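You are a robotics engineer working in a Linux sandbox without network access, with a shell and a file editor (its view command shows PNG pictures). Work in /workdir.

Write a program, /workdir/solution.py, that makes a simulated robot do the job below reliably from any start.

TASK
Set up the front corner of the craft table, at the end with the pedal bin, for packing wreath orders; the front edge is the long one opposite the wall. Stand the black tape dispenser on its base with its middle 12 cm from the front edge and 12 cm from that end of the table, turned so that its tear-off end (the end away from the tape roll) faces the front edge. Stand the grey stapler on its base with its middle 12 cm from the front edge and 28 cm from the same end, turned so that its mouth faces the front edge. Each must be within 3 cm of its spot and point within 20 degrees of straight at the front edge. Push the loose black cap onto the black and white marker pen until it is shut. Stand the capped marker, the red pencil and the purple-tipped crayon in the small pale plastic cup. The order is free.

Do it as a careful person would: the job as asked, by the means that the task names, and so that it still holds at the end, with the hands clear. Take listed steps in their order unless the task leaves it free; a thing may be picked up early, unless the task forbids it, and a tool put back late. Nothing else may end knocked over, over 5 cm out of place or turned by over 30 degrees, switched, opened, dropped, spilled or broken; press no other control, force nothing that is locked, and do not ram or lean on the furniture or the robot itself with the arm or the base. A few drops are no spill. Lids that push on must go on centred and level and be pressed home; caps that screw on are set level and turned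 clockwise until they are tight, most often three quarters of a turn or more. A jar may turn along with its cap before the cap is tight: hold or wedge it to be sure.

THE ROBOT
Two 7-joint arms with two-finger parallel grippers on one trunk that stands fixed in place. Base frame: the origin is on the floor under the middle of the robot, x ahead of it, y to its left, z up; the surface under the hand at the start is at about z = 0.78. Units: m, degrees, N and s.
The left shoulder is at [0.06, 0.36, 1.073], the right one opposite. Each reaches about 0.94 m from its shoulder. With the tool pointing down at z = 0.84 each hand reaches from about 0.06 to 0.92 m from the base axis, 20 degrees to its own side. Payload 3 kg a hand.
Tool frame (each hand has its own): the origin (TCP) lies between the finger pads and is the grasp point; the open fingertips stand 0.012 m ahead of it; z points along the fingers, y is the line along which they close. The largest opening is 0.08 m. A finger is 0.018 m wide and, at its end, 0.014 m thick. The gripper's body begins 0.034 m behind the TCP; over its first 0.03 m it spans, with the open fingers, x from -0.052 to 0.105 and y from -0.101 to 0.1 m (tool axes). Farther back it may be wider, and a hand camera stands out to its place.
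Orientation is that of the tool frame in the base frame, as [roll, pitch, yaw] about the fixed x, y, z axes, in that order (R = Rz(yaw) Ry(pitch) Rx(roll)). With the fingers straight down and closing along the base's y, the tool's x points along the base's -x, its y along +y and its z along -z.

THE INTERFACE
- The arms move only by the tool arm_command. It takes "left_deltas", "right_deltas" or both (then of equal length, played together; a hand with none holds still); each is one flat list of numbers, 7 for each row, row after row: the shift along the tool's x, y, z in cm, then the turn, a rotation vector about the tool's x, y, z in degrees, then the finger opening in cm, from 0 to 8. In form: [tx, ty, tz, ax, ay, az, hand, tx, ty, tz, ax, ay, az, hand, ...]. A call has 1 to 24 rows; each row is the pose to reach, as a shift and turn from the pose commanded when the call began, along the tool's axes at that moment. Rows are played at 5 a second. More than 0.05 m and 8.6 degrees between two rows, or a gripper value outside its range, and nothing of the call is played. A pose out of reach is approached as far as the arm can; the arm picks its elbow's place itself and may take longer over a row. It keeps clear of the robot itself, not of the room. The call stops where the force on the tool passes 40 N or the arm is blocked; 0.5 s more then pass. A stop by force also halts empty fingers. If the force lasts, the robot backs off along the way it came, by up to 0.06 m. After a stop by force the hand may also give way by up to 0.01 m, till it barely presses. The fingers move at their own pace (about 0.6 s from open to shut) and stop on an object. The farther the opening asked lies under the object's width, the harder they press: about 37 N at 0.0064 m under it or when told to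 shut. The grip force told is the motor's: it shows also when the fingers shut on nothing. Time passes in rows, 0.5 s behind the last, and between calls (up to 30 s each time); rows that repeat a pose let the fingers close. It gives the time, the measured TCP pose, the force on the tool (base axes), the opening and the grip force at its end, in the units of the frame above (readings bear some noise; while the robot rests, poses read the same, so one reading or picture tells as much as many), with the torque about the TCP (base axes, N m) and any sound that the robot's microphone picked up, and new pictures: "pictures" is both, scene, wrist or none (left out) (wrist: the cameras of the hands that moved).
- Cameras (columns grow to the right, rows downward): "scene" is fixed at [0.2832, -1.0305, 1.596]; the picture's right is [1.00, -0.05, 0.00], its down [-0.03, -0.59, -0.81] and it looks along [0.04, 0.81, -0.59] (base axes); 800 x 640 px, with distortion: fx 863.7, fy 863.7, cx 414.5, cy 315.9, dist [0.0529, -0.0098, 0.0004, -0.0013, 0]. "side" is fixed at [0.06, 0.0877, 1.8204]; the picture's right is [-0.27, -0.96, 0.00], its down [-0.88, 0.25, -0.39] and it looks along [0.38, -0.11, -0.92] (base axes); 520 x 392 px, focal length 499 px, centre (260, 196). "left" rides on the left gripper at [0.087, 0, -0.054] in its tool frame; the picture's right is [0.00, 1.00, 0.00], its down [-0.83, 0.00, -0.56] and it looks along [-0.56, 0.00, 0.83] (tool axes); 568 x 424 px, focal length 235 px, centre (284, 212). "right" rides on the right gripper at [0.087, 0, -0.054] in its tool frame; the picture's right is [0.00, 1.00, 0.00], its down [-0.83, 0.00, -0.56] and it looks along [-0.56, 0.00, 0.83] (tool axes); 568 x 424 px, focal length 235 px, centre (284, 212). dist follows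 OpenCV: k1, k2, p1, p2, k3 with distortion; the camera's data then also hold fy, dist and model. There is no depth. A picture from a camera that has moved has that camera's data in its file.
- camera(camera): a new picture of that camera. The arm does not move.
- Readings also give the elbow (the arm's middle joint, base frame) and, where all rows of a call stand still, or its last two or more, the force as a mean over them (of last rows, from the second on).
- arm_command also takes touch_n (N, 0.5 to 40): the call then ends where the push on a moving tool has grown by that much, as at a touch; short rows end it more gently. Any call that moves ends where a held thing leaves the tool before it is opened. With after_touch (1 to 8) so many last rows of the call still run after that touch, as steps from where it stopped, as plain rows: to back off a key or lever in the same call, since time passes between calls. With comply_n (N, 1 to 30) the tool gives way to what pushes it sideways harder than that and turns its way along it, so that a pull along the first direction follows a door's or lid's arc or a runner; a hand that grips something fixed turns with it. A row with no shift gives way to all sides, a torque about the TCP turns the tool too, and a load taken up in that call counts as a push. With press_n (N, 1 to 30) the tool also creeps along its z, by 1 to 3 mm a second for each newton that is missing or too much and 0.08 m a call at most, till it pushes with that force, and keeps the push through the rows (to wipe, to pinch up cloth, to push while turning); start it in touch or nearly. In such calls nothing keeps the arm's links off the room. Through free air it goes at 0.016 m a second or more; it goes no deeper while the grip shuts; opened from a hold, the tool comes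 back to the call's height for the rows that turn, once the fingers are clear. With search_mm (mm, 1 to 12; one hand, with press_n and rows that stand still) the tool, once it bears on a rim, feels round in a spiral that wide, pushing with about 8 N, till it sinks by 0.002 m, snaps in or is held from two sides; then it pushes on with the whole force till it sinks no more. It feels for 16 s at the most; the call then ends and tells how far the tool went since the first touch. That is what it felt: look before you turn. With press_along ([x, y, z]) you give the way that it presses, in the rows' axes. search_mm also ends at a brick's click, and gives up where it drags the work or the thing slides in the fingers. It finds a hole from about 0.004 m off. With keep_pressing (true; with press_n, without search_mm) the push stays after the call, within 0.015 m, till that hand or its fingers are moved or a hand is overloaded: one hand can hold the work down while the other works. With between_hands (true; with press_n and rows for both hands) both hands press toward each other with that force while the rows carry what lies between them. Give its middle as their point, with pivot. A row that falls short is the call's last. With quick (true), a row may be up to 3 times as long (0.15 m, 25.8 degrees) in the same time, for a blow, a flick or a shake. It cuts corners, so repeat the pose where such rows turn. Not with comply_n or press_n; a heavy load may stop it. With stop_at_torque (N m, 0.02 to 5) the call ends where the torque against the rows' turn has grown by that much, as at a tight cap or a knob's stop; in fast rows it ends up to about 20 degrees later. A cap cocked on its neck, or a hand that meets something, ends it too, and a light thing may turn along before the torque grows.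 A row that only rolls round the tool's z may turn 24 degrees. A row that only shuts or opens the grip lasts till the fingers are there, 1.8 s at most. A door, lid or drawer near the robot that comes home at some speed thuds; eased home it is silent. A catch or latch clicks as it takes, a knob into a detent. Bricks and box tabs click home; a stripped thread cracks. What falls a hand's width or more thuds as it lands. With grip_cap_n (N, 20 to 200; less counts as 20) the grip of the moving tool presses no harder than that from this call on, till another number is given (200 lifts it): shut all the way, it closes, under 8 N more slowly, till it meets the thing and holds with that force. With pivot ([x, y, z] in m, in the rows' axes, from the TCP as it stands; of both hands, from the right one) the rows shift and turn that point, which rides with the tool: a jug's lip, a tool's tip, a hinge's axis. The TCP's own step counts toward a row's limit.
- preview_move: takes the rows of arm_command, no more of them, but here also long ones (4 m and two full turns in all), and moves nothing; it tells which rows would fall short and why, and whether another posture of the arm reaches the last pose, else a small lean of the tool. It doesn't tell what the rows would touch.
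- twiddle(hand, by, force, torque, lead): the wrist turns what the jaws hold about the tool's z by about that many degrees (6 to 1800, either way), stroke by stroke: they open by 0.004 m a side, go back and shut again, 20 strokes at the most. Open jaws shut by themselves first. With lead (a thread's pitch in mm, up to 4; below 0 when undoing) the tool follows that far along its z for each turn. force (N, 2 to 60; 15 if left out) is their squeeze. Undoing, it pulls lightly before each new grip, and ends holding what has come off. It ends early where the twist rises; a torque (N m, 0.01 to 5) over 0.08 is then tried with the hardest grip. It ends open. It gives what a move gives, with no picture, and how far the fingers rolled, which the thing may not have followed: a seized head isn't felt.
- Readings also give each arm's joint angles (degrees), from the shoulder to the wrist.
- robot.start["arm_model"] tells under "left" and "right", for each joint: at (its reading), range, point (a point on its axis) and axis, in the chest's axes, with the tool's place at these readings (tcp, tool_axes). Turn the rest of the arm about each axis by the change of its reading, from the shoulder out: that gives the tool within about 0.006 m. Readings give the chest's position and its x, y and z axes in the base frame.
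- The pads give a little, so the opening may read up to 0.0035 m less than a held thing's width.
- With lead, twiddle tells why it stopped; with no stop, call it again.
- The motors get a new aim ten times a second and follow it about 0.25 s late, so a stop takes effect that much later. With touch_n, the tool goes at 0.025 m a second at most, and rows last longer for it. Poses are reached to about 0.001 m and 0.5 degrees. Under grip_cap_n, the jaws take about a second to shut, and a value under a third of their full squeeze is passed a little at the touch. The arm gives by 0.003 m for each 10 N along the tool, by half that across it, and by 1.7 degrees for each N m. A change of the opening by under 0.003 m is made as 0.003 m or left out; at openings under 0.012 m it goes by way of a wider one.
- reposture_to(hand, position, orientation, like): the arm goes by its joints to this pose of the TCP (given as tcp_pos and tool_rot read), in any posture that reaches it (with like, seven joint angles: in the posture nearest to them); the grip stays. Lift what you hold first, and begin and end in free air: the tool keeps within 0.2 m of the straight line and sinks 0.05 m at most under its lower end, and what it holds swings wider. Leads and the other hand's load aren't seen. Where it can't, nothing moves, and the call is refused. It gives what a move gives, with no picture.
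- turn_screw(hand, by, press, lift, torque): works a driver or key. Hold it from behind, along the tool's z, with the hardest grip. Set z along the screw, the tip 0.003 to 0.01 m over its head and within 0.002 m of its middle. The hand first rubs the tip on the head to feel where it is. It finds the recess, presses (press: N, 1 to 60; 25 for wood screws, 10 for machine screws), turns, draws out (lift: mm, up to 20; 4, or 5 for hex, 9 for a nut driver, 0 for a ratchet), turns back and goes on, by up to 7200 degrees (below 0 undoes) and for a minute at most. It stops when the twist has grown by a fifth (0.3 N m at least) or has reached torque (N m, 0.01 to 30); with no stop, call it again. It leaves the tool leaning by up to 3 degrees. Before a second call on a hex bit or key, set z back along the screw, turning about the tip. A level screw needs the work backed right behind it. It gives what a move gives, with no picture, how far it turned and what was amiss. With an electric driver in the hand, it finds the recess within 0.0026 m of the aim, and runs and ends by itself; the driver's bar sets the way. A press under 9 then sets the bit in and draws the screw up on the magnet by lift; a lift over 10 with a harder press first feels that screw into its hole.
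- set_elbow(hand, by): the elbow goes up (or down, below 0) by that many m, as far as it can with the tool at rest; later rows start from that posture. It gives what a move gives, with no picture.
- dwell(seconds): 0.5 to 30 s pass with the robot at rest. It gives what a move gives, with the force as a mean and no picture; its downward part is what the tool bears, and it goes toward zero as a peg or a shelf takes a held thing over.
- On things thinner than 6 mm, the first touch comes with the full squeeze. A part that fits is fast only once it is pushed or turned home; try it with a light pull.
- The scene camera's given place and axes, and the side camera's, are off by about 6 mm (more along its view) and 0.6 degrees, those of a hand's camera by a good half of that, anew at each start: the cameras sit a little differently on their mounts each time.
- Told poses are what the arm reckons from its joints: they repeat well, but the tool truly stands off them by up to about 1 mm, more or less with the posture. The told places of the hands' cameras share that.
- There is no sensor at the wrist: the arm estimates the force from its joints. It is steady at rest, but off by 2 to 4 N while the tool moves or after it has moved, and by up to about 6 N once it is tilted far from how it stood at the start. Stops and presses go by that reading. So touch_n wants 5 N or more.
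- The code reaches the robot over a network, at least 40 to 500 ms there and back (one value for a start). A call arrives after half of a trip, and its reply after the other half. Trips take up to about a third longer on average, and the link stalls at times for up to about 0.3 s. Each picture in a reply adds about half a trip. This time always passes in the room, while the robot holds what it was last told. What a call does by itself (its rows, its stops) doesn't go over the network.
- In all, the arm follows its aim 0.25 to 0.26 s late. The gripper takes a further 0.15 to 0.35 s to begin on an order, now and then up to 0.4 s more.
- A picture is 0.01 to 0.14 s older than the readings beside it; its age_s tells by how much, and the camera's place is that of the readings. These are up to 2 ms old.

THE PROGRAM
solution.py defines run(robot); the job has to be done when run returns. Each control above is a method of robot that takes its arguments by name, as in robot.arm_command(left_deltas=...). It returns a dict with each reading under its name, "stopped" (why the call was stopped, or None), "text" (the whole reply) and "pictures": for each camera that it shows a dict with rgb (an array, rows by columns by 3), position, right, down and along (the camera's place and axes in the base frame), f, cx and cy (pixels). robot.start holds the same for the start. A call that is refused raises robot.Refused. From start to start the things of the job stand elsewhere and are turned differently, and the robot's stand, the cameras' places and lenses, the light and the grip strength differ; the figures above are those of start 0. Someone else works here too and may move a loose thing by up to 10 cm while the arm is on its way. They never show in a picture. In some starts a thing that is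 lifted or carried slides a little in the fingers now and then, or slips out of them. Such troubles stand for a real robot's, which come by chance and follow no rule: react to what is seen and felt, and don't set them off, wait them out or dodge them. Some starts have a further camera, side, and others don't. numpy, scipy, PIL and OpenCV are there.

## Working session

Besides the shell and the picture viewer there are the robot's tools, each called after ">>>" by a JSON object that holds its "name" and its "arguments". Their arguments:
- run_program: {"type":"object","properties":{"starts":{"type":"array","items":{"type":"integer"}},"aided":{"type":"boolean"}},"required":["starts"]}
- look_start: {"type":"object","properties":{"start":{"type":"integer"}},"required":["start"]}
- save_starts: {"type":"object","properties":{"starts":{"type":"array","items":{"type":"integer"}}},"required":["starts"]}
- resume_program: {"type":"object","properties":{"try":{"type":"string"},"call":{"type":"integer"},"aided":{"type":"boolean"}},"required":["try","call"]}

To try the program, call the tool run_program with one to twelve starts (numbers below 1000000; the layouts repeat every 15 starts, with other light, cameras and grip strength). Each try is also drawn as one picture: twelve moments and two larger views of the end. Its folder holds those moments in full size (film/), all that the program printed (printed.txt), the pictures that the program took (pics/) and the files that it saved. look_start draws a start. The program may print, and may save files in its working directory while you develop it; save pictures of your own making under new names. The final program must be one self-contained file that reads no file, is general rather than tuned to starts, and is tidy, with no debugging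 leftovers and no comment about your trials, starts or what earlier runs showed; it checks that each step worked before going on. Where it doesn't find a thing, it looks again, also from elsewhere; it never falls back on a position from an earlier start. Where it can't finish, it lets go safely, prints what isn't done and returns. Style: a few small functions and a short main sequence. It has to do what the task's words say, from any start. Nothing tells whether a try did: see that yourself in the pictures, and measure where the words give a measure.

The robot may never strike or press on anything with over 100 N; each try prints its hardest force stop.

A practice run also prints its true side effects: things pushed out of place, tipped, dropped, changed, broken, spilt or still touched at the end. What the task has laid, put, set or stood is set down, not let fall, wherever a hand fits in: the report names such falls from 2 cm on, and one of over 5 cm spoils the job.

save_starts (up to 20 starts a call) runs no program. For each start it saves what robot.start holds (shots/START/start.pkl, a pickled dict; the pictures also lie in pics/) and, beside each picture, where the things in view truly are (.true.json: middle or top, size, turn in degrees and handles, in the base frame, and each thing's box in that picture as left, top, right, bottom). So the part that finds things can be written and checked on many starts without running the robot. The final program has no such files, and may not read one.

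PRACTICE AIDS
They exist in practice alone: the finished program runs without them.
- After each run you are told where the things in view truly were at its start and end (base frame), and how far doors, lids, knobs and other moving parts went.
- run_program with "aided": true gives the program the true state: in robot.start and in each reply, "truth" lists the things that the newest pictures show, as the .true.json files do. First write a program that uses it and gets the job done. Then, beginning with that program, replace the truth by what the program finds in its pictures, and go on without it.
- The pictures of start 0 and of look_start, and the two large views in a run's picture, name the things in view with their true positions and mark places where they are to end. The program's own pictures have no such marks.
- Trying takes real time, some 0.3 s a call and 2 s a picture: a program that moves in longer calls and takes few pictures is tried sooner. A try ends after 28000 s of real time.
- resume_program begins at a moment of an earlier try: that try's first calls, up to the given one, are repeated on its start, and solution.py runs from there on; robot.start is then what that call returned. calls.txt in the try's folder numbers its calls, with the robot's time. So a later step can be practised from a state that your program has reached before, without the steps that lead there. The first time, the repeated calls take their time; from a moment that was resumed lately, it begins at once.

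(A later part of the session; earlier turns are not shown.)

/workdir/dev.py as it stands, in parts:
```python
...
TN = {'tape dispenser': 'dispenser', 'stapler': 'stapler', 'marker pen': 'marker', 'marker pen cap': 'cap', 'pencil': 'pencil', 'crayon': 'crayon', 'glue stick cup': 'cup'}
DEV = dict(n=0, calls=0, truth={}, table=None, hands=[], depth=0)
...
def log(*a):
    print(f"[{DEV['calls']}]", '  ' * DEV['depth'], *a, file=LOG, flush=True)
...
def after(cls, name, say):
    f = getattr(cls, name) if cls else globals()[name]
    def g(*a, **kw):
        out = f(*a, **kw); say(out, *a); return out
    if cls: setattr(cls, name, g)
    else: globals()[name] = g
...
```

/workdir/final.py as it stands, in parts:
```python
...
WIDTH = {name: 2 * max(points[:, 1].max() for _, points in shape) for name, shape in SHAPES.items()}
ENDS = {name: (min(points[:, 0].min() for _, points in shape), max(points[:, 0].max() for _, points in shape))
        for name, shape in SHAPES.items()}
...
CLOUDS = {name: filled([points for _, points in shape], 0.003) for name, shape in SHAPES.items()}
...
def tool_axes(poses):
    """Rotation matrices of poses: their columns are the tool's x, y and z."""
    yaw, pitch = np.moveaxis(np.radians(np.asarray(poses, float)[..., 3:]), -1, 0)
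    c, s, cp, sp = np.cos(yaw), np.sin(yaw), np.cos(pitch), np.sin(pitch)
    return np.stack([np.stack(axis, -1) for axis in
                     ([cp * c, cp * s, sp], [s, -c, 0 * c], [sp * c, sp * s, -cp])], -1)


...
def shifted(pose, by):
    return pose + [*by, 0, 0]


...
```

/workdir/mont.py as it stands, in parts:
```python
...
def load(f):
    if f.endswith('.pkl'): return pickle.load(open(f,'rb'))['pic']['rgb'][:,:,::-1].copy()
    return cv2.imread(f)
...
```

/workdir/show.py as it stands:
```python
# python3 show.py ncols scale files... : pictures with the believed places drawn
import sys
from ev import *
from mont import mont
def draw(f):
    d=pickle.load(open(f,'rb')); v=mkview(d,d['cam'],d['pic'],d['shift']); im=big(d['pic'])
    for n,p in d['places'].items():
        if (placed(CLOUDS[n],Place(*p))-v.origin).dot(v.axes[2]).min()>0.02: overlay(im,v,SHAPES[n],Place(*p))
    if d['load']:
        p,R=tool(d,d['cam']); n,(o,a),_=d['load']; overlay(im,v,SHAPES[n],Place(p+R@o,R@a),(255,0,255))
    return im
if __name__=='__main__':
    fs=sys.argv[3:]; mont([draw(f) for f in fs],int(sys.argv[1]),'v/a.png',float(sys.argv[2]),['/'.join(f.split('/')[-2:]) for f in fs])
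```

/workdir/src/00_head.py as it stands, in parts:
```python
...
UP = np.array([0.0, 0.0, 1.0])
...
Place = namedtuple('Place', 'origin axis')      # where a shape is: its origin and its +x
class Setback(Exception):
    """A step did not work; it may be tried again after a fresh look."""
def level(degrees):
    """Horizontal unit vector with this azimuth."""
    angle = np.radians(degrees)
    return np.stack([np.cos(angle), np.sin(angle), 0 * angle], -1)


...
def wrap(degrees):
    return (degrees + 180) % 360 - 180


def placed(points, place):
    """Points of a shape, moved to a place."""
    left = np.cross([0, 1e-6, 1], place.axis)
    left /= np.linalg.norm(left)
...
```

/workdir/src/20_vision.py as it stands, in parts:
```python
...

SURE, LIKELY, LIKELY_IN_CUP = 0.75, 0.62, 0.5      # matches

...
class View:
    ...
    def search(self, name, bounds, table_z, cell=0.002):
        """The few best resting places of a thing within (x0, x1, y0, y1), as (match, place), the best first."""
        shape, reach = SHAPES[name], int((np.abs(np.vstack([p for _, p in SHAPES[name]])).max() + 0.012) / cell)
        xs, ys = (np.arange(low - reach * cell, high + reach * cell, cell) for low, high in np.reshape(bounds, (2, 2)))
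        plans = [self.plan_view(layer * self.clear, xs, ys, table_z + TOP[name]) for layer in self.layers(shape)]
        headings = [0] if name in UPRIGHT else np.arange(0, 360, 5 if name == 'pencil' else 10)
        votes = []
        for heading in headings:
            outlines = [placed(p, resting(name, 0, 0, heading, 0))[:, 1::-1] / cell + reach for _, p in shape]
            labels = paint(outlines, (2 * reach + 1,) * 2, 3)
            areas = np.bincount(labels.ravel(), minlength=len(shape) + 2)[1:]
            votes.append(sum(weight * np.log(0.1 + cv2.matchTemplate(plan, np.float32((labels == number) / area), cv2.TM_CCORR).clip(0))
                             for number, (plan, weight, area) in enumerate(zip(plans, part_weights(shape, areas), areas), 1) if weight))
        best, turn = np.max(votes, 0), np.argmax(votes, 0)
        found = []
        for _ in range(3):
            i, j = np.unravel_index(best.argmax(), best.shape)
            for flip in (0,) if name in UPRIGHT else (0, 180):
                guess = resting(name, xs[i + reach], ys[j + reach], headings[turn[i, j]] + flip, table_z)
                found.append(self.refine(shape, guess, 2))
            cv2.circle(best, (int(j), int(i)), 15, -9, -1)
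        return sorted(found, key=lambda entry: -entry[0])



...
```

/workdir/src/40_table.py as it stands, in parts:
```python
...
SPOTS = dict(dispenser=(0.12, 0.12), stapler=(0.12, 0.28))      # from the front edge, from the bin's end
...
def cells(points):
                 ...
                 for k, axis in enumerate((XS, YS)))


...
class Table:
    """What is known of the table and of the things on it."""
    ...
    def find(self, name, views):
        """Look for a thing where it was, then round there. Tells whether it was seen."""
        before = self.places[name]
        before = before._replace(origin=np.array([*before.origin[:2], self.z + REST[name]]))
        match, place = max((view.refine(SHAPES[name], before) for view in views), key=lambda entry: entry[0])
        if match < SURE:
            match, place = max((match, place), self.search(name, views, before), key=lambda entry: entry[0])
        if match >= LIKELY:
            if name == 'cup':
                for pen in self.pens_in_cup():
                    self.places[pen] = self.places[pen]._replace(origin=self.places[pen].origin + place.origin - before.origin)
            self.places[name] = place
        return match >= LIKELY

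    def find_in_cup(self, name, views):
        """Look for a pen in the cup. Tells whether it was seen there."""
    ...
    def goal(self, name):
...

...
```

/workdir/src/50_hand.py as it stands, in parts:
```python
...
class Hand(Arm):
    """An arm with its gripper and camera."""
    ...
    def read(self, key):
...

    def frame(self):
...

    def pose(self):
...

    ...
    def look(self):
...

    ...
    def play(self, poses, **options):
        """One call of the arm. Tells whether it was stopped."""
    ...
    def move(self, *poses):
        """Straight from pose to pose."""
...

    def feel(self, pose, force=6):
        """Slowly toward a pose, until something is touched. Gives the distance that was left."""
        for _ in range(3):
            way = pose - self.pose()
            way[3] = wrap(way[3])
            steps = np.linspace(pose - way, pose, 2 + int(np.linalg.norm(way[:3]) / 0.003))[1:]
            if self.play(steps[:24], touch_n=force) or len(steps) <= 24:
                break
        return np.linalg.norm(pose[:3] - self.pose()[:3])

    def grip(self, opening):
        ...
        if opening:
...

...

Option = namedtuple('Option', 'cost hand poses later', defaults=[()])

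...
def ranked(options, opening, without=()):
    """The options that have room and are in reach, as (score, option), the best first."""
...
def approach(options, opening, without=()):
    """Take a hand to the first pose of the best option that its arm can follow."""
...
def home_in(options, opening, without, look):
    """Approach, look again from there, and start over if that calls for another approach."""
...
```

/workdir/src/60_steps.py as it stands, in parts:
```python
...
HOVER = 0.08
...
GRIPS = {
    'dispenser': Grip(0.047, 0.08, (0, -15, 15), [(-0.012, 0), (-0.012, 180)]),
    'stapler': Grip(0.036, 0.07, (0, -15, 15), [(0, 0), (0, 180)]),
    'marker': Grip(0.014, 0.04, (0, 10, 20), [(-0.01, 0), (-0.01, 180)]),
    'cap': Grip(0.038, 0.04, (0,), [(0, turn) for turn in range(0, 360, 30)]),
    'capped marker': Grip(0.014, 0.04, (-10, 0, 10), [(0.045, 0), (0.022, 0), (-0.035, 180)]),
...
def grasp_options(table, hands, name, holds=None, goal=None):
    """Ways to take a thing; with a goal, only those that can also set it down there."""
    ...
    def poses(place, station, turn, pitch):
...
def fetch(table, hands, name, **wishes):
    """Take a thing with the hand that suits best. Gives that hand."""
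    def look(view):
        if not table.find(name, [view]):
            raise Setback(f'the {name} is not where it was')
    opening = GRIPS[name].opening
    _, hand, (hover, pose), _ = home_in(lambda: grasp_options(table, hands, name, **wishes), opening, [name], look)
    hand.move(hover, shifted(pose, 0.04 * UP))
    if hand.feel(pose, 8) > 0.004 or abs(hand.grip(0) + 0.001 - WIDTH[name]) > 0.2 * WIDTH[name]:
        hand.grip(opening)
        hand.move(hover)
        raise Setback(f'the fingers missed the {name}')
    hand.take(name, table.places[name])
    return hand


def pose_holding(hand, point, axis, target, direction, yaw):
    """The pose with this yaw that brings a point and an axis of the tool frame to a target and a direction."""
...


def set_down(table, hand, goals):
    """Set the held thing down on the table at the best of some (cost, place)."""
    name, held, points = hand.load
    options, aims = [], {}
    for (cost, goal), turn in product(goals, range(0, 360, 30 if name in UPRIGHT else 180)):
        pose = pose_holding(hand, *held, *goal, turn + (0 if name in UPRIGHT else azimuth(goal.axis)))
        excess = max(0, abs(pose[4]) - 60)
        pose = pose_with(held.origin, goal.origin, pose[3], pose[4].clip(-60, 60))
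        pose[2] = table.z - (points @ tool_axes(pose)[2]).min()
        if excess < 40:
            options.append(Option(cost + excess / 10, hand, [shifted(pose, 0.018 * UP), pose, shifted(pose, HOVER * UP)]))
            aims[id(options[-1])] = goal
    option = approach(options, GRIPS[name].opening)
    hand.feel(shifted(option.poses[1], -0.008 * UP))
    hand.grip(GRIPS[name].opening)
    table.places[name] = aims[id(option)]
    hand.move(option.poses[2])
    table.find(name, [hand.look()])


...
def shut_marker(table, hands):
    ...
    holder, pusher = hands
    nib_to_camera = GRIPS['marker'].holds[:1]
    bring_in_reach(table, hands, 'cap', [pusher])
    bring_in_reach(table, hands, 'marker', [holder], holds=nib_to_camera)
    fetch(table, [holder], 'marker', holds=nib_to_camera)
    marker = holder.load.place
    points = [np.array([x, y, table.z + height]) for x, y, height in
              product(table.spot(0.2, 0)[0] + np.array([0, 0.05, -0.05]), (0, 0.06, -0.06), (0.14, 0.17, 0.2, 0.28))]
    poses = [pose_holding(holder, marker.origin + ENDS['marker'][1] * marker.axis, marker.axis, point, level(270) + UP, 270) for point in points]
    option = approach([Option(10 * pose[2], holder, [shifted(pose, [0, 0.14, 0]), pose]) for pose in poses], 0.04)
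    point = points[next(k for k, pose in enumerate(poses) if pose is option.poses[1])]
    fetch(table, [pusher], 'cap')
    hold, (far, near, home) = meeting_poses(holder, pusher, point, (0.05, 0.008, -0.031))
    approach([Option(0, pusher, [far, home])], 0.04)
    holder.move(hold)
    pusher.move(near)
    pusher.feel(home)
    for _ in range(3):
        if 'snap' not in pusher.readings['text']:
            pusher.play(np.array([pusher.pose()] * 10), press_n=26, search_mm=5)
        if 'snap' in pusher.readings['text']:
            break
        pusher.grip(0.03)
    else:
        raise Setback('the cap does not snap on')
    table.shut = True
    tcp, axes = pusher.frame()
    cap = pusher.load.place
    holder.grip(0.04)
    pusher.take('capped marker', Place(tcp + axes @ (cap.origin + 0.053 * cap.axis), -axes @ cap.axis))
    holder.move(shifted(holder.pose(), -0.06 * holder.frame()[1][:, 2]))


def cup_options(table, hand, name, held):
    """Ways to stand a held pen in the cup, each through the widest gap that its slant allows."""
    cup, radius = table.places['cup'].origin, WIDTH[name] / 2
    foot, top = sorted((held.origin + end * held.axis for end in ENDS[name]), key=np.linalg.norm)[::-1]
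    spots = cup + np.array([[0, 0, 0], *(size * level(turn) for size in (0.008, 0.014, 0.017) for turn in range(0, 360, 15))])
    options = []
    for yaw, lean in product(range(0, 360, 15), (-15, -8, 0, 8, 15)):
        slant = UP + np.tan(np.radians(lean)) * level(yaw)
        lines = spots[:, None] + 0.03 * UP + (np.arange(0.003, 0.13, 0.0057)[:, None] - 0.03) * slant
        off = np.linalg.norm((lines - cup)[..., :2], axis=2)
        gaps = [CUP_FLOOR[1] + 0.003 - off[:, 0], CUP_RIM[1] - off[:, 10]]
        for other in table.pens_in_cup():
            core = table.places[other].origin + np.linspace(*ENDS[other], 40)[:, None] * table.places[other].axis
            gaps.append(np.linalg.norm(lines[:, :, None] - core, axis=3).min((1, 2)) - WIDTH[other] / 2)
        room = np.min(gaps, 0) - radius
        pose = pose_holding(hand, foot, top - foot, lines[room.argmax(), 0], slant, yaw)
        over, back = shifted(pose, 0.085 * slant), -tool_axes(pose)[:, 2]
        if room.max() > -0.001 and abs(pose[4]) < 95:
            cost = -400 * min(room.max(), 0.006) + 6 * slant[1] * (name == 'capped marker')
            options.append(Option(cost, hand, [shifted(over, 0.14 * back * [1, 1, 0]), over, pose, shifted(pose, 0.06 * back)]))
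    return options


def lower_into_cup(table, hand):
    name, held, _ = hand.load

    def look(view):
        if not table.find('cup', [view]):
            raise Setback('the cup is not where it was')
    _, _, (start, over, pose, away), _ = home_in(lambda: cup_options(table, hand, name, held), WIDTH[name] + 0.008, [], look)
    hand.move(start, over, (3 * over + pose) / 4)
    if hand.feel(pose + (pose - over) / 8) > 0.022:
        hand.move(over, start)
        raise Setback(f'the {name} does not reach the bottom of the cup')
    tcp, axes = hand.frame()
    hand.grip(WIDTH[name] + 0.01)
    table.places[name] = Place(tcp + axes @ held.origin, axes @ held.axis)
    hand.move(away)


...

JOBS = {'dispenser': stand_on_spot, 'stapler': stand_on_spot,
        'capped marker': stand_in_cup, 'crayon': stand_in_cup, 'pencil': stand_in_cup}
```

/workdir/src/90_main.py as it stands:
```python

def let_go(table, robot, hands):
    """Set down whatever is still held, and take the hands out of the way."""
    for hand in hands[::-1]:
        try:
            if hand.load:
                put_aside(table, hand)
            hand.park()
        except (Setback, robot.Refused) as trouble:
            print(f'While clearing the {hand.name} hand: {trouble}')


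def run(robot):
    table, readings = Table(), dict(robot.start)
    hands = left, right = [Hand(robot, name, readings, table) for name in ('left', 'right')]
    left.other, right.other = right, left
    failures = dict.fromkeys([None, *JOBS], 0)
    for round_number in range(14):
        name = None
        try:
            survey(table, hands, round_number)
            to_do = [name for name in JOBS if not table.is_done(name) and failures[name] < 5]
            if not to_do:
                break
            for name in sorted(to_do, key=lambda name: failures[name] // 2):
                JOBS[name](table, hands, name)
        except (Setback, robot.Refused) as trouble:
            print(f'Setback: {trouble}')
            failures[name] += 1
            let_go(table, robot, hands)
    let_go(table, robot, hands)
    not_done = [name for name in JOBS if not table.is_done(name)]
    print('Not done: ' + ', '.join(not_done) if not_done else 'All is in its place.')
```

```bash
cd /workdir; cat > plan.py <<'E'
from ev import *
import types,copy
TB=pickle.load(open('tables.pkl','rb'))
def setup(s):
    st=pickle.load(open(f'shots/{s}/start.pkl','rb'))
    t=Table(); t.corner=Place(*TB[s]['corner']); t.places={n:Place(*p) for n,p in TB[s]['places'].items()}; t.clutter=TB[s]['clutter']
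    rb=types.SimpleNamespace(start=st); rd=dict(st)
    hs=[Hand(rb,n,rd,t) for n in('left','right')]; hs[0].other,hs[1].other=hs[1],hs[0]
    return t,hs
def best(t,hs,n,**w):
    r=ranked(grasp_options(t,hs,n,**w),GRIPS[n].opening,[n])
    return ' '.join(h.name[0]+(':%.1f'%max(sc for sc,o in r if o.hand is h) if any(o.hand is h for _,o in r) else ':---') for h in hs)
if __name__=='__main__':
  for s in range(15):
    t,hs=setup(s)
    print(s,' | '.join(f"{n[:4]} "+best(t,hs,n,**(dict(goal=t.goal(n)) if n in SPOTS else {})) for n in('dispenser','stapler','marker','cap','crayon','pencil')))
    for n in SPOTS: t.places[n]=t.goal(n)
    print('     after:',' | '.join(f"{n[:4]} "+best(t,hs,n) for n in('marker','cap','crayon','pencil')))
E
time python3 plan.py
cat > maps.py <<'E'
from plan import *
ims=[]
for s in range(15):
    t,hs=setup(s); h=t.clutter.copy()
    im=np.dstack([h*2000]*3).clip(0,255).astype(np.uint8)
    for n in SPOTS: im[cells(placed(CLOUDS[n],t.goal(n)))]=(0,70,0)
    for k,(n,p) in enumerate(t.places.items()): im[cells(placed(CLOUDS[n],p))]=dict(dispenser=(255,100,0),stapler=(255,200,150),cup=(0,255,255),pencil=(0,0,255),crayon=(255,0,255),marker=(255,255,255),cap=(0,255,0))[n]
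    i,j=cells(t.corner.origin); im[i,j:]=120; im[i:,j]=120
    im=im[75:475,175:750][::-1,::-1].copy(); cv2.putText(im,str(s),(5,25),0,1,(0,255,255),2); ims.append(cv2.resize(im,None,fx=.7,fy=.7,interpolation=cv2.INTER_AREA))
ims.append(ims[0]*0)
cv2.imwrite('v/a.png',np.vstack([np.hstack(ims[i:i+4]) for i in range(0,16,4)]))
E
python3 maps.py
```

```text
0 disp l:5.3 r:4.2 | stap l:--- r:3.5 | mark l:4.7 r:4.3 | cap l:5.1 r:5.7 | cray l:5.3 r:4.7 | penc l:3.6 r:3.8
     after: mark l:--- r:--- | cap l:4.9 r:5.4 | cray l:5.3 r:4.8 | penc l:4.6 r:2.9
1 disp l:5.2 r:5.4 | stap l:3.5 r:--- | mark l:4.7 r:5.5 | cap l:5.0 r:5.7 | cray l:5.1 r:--- | penc l:1.3 r:3.2
     after: mark l:2.0 r:2.9 | cap l:3.9 r:4.4 | cray l:5.5 r:--- | penc l:1.3 r:3.2
2 disp l:5.6 r:5.4 | stap l:3.4 r:5.2 | mark l:5.3 r:5.5 | cap l:4.2 r:5.7 | cray l:3.7 r:3.4 | penc l:3.0 r:4.9
     after: mark l:1.4 r:2.4 | cap l:3.9 r:5.3 | cray l:3.7 r:4.4 | penc l:5.3 r:3.0
3 disp l:5.3 r:5.5 | stap l:4.4 r:--- | mark l:4.6 r:5.5 | cap l:5.0 r:5.7 | cray l:4.4 r:3.0 | penc l:4.3 r:3.9
     after: mark l:1.8 r:2.5 | cap l:4.0 r:4.6 | cray l:4.8 r:3.0 | penc l:5.3 r:4.9
4 disp l:5.2 r:4.9 | stap l:3.7 r:3.5 | mark l:4.5 r:5.5 | cap l:4.8 r:5.6 | cray l:4.1 r:--- | penc l:--- r:3.0
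     after: mark l:1.7 r:3.0 | cap l:4.6 r:5.3 | cray l:4.6 r:--- | penc l:1.7 r:4.7
5 disp l:5.2 r:4.0 | stap l:2.3 r:4.1 | mark l:4.6 r:3.4 | cap l:4.9 r:5.5 | cray l:2.9 r:--- | penc l:-0.9 r:4.2
     after: mark l:1.8 r:2.9 | cap l:4.0 r:4.6 | cray l:4.2 r:--- | penc l:1.2 r:4.2
6 disp l:5.2 r:3.8 | stap l:--- r:3.9 | mark l:4.3 r:3.3 | cap l:4.3 r:5.6 | cray l:0.9 r:2.9 | penc l:3.6 r:4.8
     after: mark l:1.1 r:2.8 | cap l:3.1 r:4.3 | cray l:4.1 r:4.9 | penc l:3.6 r:4.8
7 disp l:5.5 r:5.4 | stap l:3.6 r:--- | mark l:4.7 r:5.5 | cap l:5.1 r:5.6 | cray l:2.9 r:3.0 | penc l:4.9 r:2.4
     after: mark l:1.8 r:2.4 | cap l:4.8 r:5.2 | cray l:4.4 r:5.0 | penc l:4.9 r:4.6
8 disp l:5.3 r:5.5 | stap l:4.9 r:--- | mark l:4.6 r:5.5 | cap l:5.0 r:5.6 | cray l:1.8 r:1.8 | penc l:3.2 r:5.4
     after: mark l:1.9 r:3.0 | cap l:4.8 r:5.3 | cray l:3.8 r:3.8 | penc l:2.2 r:4.4
9 disp l:3.3 r:5.3 | stap l:2.4 r:4.9 | mark l:5.3 r:5.4 | cap l:--- r:5.7 | cray l:4.8 r:4.5 | penc l:5.3 r:3.8
     after: mark l:0.7 r:2.3 | cap l:--- r:4.4 | cray l:5.2 r:4.5 | penc l:5.3 r:4.2
10 disp l:3.2 r:5.4 | stap l:1.7 r:3.9 | mark l:3.3 r:3.3 | cap l:--- r:5.7 | cray l:5.2 r:--- | penc l:4.2 r:2.5
     after: mark l:--- r:--- | cap l:--- r:4.5 | cray l:5.2 r:--- | penc l:5.2 r:2.2
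11 disp l:3.8 r:5.4 | stap l:4.6 r:4.9 | mark l:4.9 r:5.4 | cap l:--- r:5.7 | cray l:3.3 r:--- | penc l:4.2 r:4.8
     after: mark l:0.9 r:2.9 | cap l:--- r:5.2 | cray l:5.3 r:--- | penc l:5.2 r:4.2
12 disp l:--- r:5.3 | stap l:4.3 r:2.6 | mark l:1.8 r:3.3 | cap l:--- r:5.6 | cray l:5.5 r:4.3 | penc l:4.7 r:5.2
     after: mark l:0.8 r:2.3 | cap l:--- r:4.4 | cray l:5.5 r:4.3 | penc l:5.3 r:5.2
13 disp l:5.3 r:5.4 | stap l:4.4 r:--- | mark l:4.1 r:5.4 | cap l:5.0 r:5.5 | cray l:4.0 r:--- | penc l:3.4 r:4.5
     after: mark l:2.0 r:2.4 | cap l:3.9 r:4.4 | cray l:5.6 r:4.4 | penc l:3.4 r:5.0
14 disp l:5.2 r:5.4 | stap l:--- r:5.2 | mark l:4.6 r:4.5 | cap l:5.0 r:5.6 | cray l:4.2 r:--- | penc l:2.8 r:5.1
     after: mark l:--- r:--- | cap l:4.8 r:5.3 | cray l:4.2 r:--- | penc l:2.8 r:5.1
real	0m12.775s
user	0m12.746s
sys	0m0.143s
```

View /workdir/v/a.png

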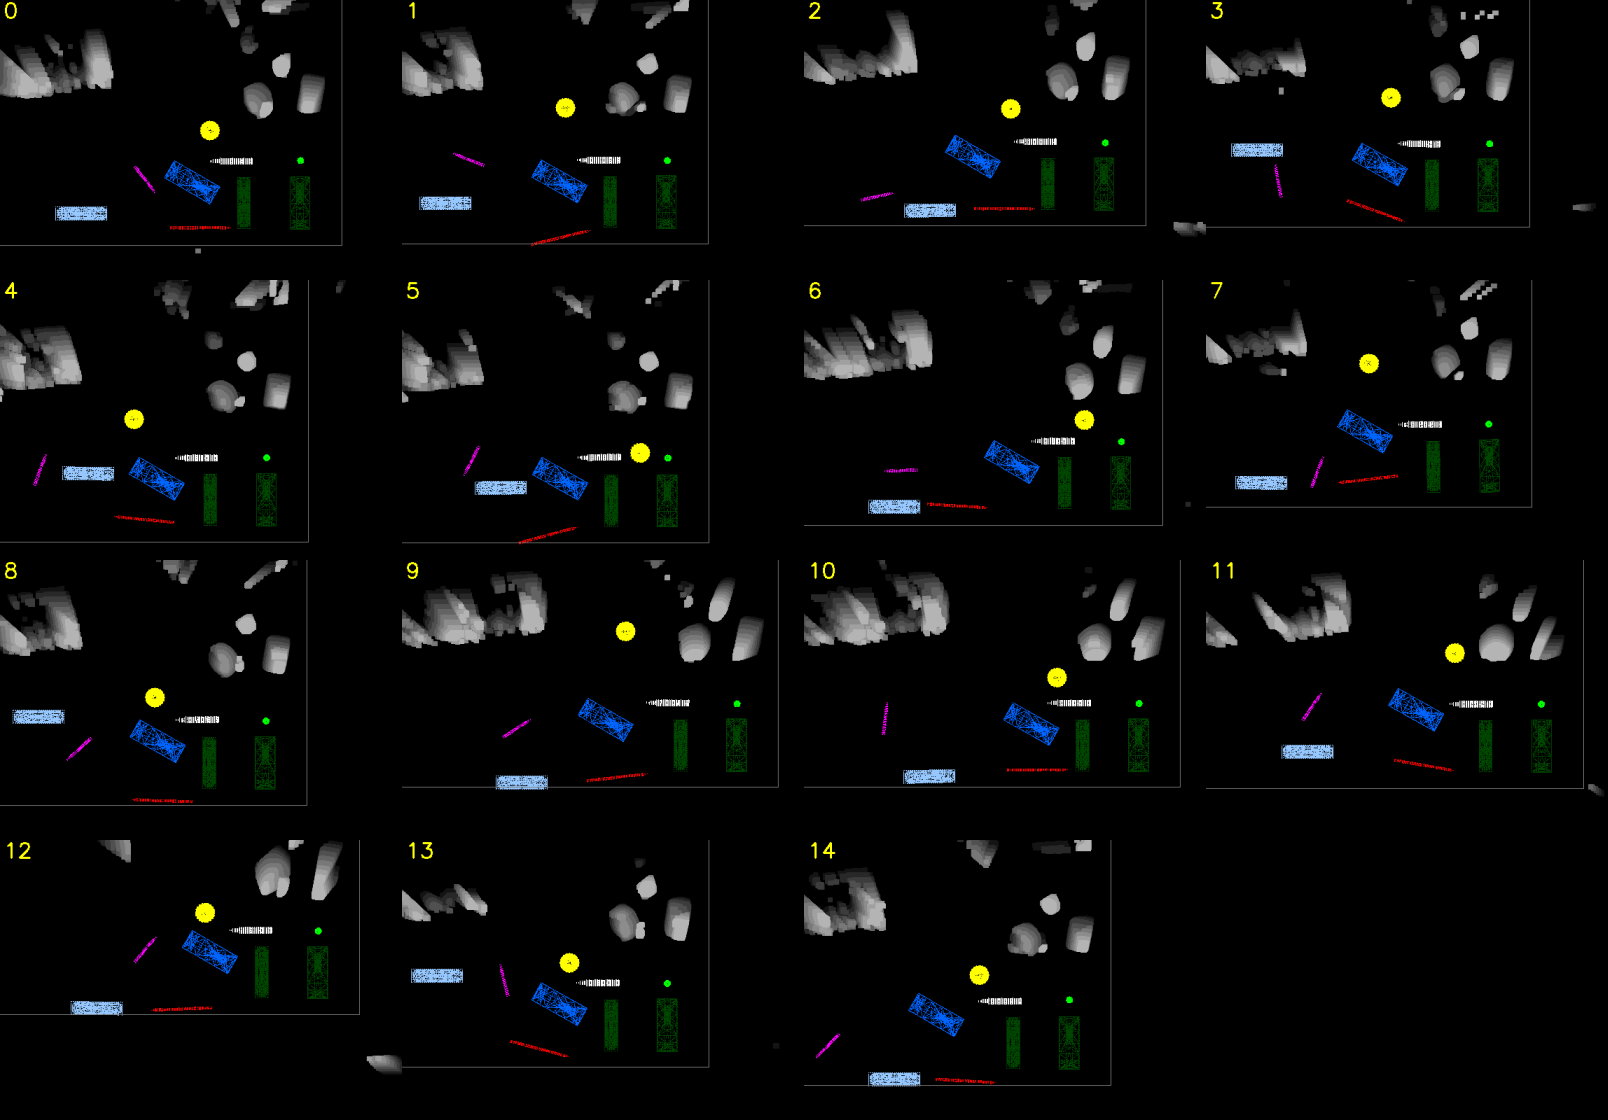

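```bash
cd /workdir
python3 - <<'E'
import re
def sub(f,a,b):
    s=open(f).read(); assert s.count(a)==1,(f,a,s.count(a)); open(f,'w').write(s.replace(a,b))
sub('src/20_vision.py',"SURE, LIKELY, LIKELY_IN_CUP = 0.75, 0.62, 0.5      # matches","SURE, LIKELY, EXPECTED = 0.75, 0.62, 0.5      # matches; the last will do where a thing is expected")
sub('src/40_table.py',"""        if match >= LIKELY:
            if name == 'cup':""","""        seen = match >= (LIKELY if np.linalg.norm(place.origin - before.origin) > 0.012 else EXPECTED)
        if seen:
            if name == 'cup':""")
sub('src/40_table.py',"""        return match >= LIKELY

""","""        return seen

""")
s=open('src/40_table.py').read().replace('LIKELY_IN_CUP','EXPECTED'); open('src/40_table.py','w').write(s)
sub('src/50_hand.py',"""        for _ in range(3):
            way = pose - self.pose()
            way[3] = wrap(way[3])
            steps = np.linspace(pose - way, pose, 2 + int(np.linalg.norm(way[:3]) / 0.003))[1:]
            if self.play(steps[:24], touch_n=force) or len(steps) <= 24:
                break
""","""        way = pose - self.pose()
        way[3] = wrap(way[3])
        steps = np.linspace(pose - way, pose, 2 + int(np.linalg.norm(way[:3]) / 0.002))[1:]
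        any(self.play(steps[first:first + 24], touch_n=force) for first in range(0, len(steps), 24))
""")
sub('src/60_steps.py',"""    options, aims = [], {}
""","""    options = []
""")
sub('src/60_steps.py',"""shifted(pose, HOVER * UP)]))
            aims[id(options[-1])] = goal
""","""shifted(pose, HOVER * UP)], aim=goal))
""")
sub('src/60_steps.py',"aims[id(option)]","option.aim")
sub('src/50_hand.py',"namedtuple('Option', 'cost hand poses later', defaults=[()])","namedtuple('Option', 'cost hand poses later aim', defaults=[(), None])")
sub('src/60_steps.py',"_, hand, (hover, pose), _ = home_in","_, hand, (hover, pose), *_ = home_in")
sub('src/60_steps.py',"_, _, (start, over, pose, away), _ = home_in(lambda: cup_options(table, hand, name, held), WIDTH[name] + 0.008, [], look)",
 "start, over, pose, away = home_in(lambda: cup_options(table, hand, name, held), WIDTH[name] + 0.008, [], look).poses")
sub('src/60_steps.py',"""        over, back = shifted(pose, 0.085 * slant), -tool_axes(pose)[:, 2]
""","""        over, (_, aside, back) = shifted(pose, 0.085 * slant), -tool_axes(pose).T
""")
sub('src/60_steps.py',"""            options.append(Option(cost, hand, [shifted(over, 0.14 * back * [1, 1, 0]), over, pose, shifted(pose, 0.06 * back)]))
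""","""            options += [Option(cost, hand, [shifted(over, 0.1 * back * [1, 1, 0] + way * aside), over, pose, shifted(pose, 0.06 * back)])
                        for way in (0.08, -0.08)]
""")
sub('src/60_steps.py',"""    poses = [pose_holding(holder, marker.origin + ENDS['marker'][1] * marker.axis, marker.axis, point, level(270) + UP, 270) for point in points]
    option = approach([Option(10 * pose[2], holder, [shifted(pose, [0, 0.14, 0]), pose]) for pose in poses], 0.04)
    point = points[next(k for k, pose in enumerate(poses) if pose is option.poses[1])]
""","""    poses = [pose_holding(holder, marker.origin + ENDS['marker'][1] * marker.axis, marker.axis, point, level(270) + UP, 270) for point in points]
    point = approach([Option(10 * pose[2], holder, [shifted(pose, [0, 0.14, 0]), pose], aim=point) for pose, point in zip(poses, points)], 0.04).aim
""")
sub('src/60_steps.py',"""    holder.move(hold)
    pusher.move(near)
    pusher.feel(home)
    for _ in range(3):
        if 'snap' not in pusher.readings['text']:
            pusher.play(np.array([pusher.pose()] * 10), press_n=26, search_mm=5)
        if 'snap' in pusher.readings['text']:
            break
        pusher.grip(0.03)
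    else:
        raise Setback('the cap does not snap on')
""","""    holder.move(hold)
    holder.look(), pusher.look()
    pusher.move(near)
    pusher.feel(home)
    if 'snap' not in pusher.readings['text']:
        pusher.play(np.array([pusher.pose()] * 10), press_n=26, search_mm=5)
    if 'snap' not in pusher.readings['text']:
        pusher.move(near, far)
        raise Setback('the cap does not snap on')
""")
sub('src/60_steps.py',"""JOBS = {'dispenser': stand_on_spot, 'stapler': stand_on_spot,
        'capped marker': stand_in_cup, 'crayon': stand_in_cup, 'pencil': stand_in_cup}""","""JOBS = {'dispenser': stand_on_spot, 'capped marker': stand_in_cup, 'stapler': stand_on_spot,
        'crayon': stand_in_cup, 'pencil': stand_in_cup}""")
sub('src/90_main.py',"range(14)","range(ROUNDS)")
sub('src/90_main.py',"def let_go(","ROUNDS = 14\n\n\ndef let_go(")
E
cat > dev_inhand.py <<'E'
ROUNDS = 4
def true_place(n, t):
    c = np.array(t['centre'], float); return c
def _inhand(self, *a):
    if self.load:
        out = self.robot.r.camera(camera='scene'); DEV['calls'] += 1
        tcp, axes = self.frame()
        for t in out.get('truth') or []:
            if TN.get(t['name']) == self.load.name.split()[-1]:
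                log('   inhand', self.load.name, 'true', ((np.array(t['centre']) - tcp) @ axes * 1000).round(1), 'believed', (self.load.place.origin * 1000).round(1), 'yaw/tilt', t['yaw'], t['tilt'], 'pose', self.pose()[3:].round(), 'w', self.read('grip_width'))
after(Hand, 'follow', lambda _, h, *a: _inhand(h))
E
./build.sh dev_inhand.py; python3 -c "
import pickle;d=pickle.load(open('runs/010_start0/032_lower_into_cup.pkl','rb'));print([t for t in d['truth'] if t['name']=='pencil'])"
```

```text
1070 final.py
[{'name': 'pencil', 'centre': [0.457, -0.077, 0.958], 'size': [0.172, 0.008, 0.008], 'yaw': 28.0, 'tilt': 90, 'foot_top_z': [0.872, 1.044]}]
```

>>> {"name": "run_program", "arguments": {"starts": [0,1,2], "aided": true}}

```text
start 0: the program ran to its end; ended at 485 s after 252 calls; force stops 1, the hardest at 40 N; side effects: none; picture: runs/011_start0/film.png
truly, at the start (base frame, m): marker pen middle [0.491, -0.06, 0.789], turned 0.0 degrees; glue stick cup middle [0.578, 0.0, 0.81], turned 92.0 degrees; pencil middle [0.3, 0.03, 0.784], turned -90.0 degrees; crayon middle [0.438, 0.185, 0.784], turned -142.0 degrees; tape dispenser middle [0.43, 0.05, 0.816], turned -120.0 degrees; craft table right corner top [0.38, -0.16, 0.78], turned -90.0 degrees; stapler middle [0.342, 0.365, 0.796], turned -90.0 degrees; marker pen cap middle [0.49, -0.26, 0.802], turned -90.0 degrees; stapler arm middle [0.342, 0.364, 0.821], turned to -0.0 degrees (shut 0.0, open 9.0); bead jar lid middle [0.765, -0.205, 0.859], turned -90.0 degrees; sponge middle [0.68, -0.29, 0.796]; small bowl middle [0.66, -0.13, 0.801], turned -90.0 degrees; bead jar middle [0.765, -0.205, 0.821], turned -90.0 degrees
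truly, at the end (base frame, m): marker pen middle [0.579, -0.016, 0.84], turned -174.0 degrees; glue stick cup middle [0.58, -0.001, 0.81], turned 92.0 degrees; pencil middle [0.553, -0.011, 0.867], turned 29.0 degrees; crayon middle [0.593, -0.015, 0.829], turned 78.0 degrees; tape dispenser middle [0.37, -0.258, 0.816], turned 0.0 degrees; craft table right corner top [0.38, -0.16, 0.78], turned -90.0 degrees; stapler middle [0.37, -0.098, 0.796], turned 0.0 degrees
truly, parts that move: stapler arm turns from 0 (shut) to 9 (open) degrees: -0 at the start, -0 to -0 on the way, -0 at the end
All is in its place.
cpu 58 calls 252

start 1: the program ran to its end; ended at 600 s after 324 calls; force stops 0; side effects: none; picture: runs/011_start1/film.png
truly, at the start (base frame, m): marker pen middle [0.491, 0.04, 0.789], turned 0.0 degrees; glue stick cup middle [0.638, 0.129, 0.81], turned 17.0 degrees; pencil middle [0.27, 0.147, 0.784], turned -77.0 degrees; crayon middle [0.493, 0.408, 0.784], turned 68.0 degrees; tape dispenser middle [0.43, 0.15, 0.816], turned -120.0 degrees; craft table right corner top [0.38, -0.06, 0.78], turned -90.0 degrees; stapler middle [0.369, 0.475, 0.796], turned -90.0 degrees; marker pen cap middle [0.49, -0.16, 0.802], turned -90.0 degrees; small bowl middle [0.66, -0.03, 0.801], turned -90.0 degrees; bead jar lid middle [0.765, -0.105, 0.859], turned -90.0 degrees; stapler arm middle [0.369, 0.474, 0.821], turned to -0.0 degrees (shut 0.0, open 9.0); sponge middle [0.68, -0.19, 0.796]; bead jar middle [0.765, -0.105, 0.821], turned -90.0 degrees; brush water jar middle [0.82, -0.21, 0.822], turned -90.0 degrees; paint dish middle [0.835, -0.01, 0.793], turned -90.0 degrees
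truly, at the end (base frame, m): marker pen middle [0.638, 0.114, 0.84], turned -180.0 degrees; glue stick cup middle [0.638, 0.128, 0.81], turned 17.0 degrees; pencil middle [0.51, 0.073, 0.784], turned 0.0 degrees; crayon middle [0.633, 0.144, 0.826], turned -137.0 degrees; tape dispenser middle [0.374, -0.156, 0.816], turned 0.0 degrees; craft table right corner top [0.38, -0.06, 0.78], turned -90.0 degrees; stapler middle [0.372, 0.004, 0.796], turned 0.0 degrees
truly, parts that move: stapler arm turns from 0 (shut) to 9 (open) degrees: -0 at the start, -0 to -0 on the way, -0 at the end
Setback: the cap slipped out of the fingers
Setback: the cup is not where it was
Setback: the cup is not where it was
Setback: the cup is not where it was
Not done: pencil
cpu 64 calls 324

start 2: the program ran to its end; ended at 403 s after 238 calls; force stops 0; side effects: none; picture: runs/011_start2/film.png
truly, at the start (base frame, m): marker pen middle [0.541, -0.06, 0.789], turned 0.0 degrees; glue stick cup middle [0.635, 0.009, 0.81], turned -163.0 degrees; pencil middle [0.35, 0.03, 0.784], turned -90.0 degrees; crayon middle [0.386, 0.391, 0.784], turned -78.0 degrees; tape dispenser middle [0.499, 0.117, 0.816], turned -120.0 degrees; craft table right corner top [0.43, -0.16, 0.78], turned -90.0 degrees; stapler middle [0.347, 0.24, 0.796], turned -90.0 degrees; marker pen cap middle [0.54, -0.26, 0.802], turned -90.0 degrees; bead jar lid middle [0.815, -0.205, 0.859], turned -90.0 degrees; small bowl middle [0.71, -0.13, 0.801], turned -90.0 degrees; sponge middle [0.73, -0.29, 0.796]; stapler arm middle [0.347, 0.239, 0.821], turned to -0.0 degrees (shut 0.0, open 9.0); bead jar middle [0.815, -0.205, 0.821], turned -90.0 degrees; brush water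 jar middle [0.87, -0.31, 0.822], turned -90.0 degrees; paint dish middle [0.885, -0.11, 0.793], turned -90.0 degrees; plywood plaque middle [0.85, 0.03, 0.783], turned -86.0 degrees
truly, at the end (base frame, m): marker pen middle [0.483, 0.019, 0.789], turned 0.0 degrees; glue stick cup middle [0.635, 0.009, 0.81], turned -163.0 degrees; pencil middle [0.35, 0.03, 0.784], turned -90.0 degrees; crayon middle [0.386, 0.391, 0.784], turned -78.0 degrees; tape dispenser middle [0.428, -0.262, 0.816], turned 0.0 degrees; craft table right corner top [0.43, -0.16, 0.78], turned -90.0 degrees; stapler middle [0.38, 0.238, 0.796], turned -93.0 degrees; marker pen cap middle [0.493, 0.603, 0.789], turned 100.0 degrees; stapler arm middle [0.38, 0.237, 0.821], turned to -0.0 degrees (shut 0.0, open 9.0)
truly, parts that move: stapler arm turns from 0 (shut) to 9 (open) degrees: -0 at the start, -0 to -0 on the way, -0 at the end
Setback: the cap slipped out of the fingers
Setback: the cap is not where it was
Setback: the fingers missed the stapler
Setback: the fingers missed the stapler
Not done: capped marker, stapler, crayon, pencil
cpu 43 calls 238
```

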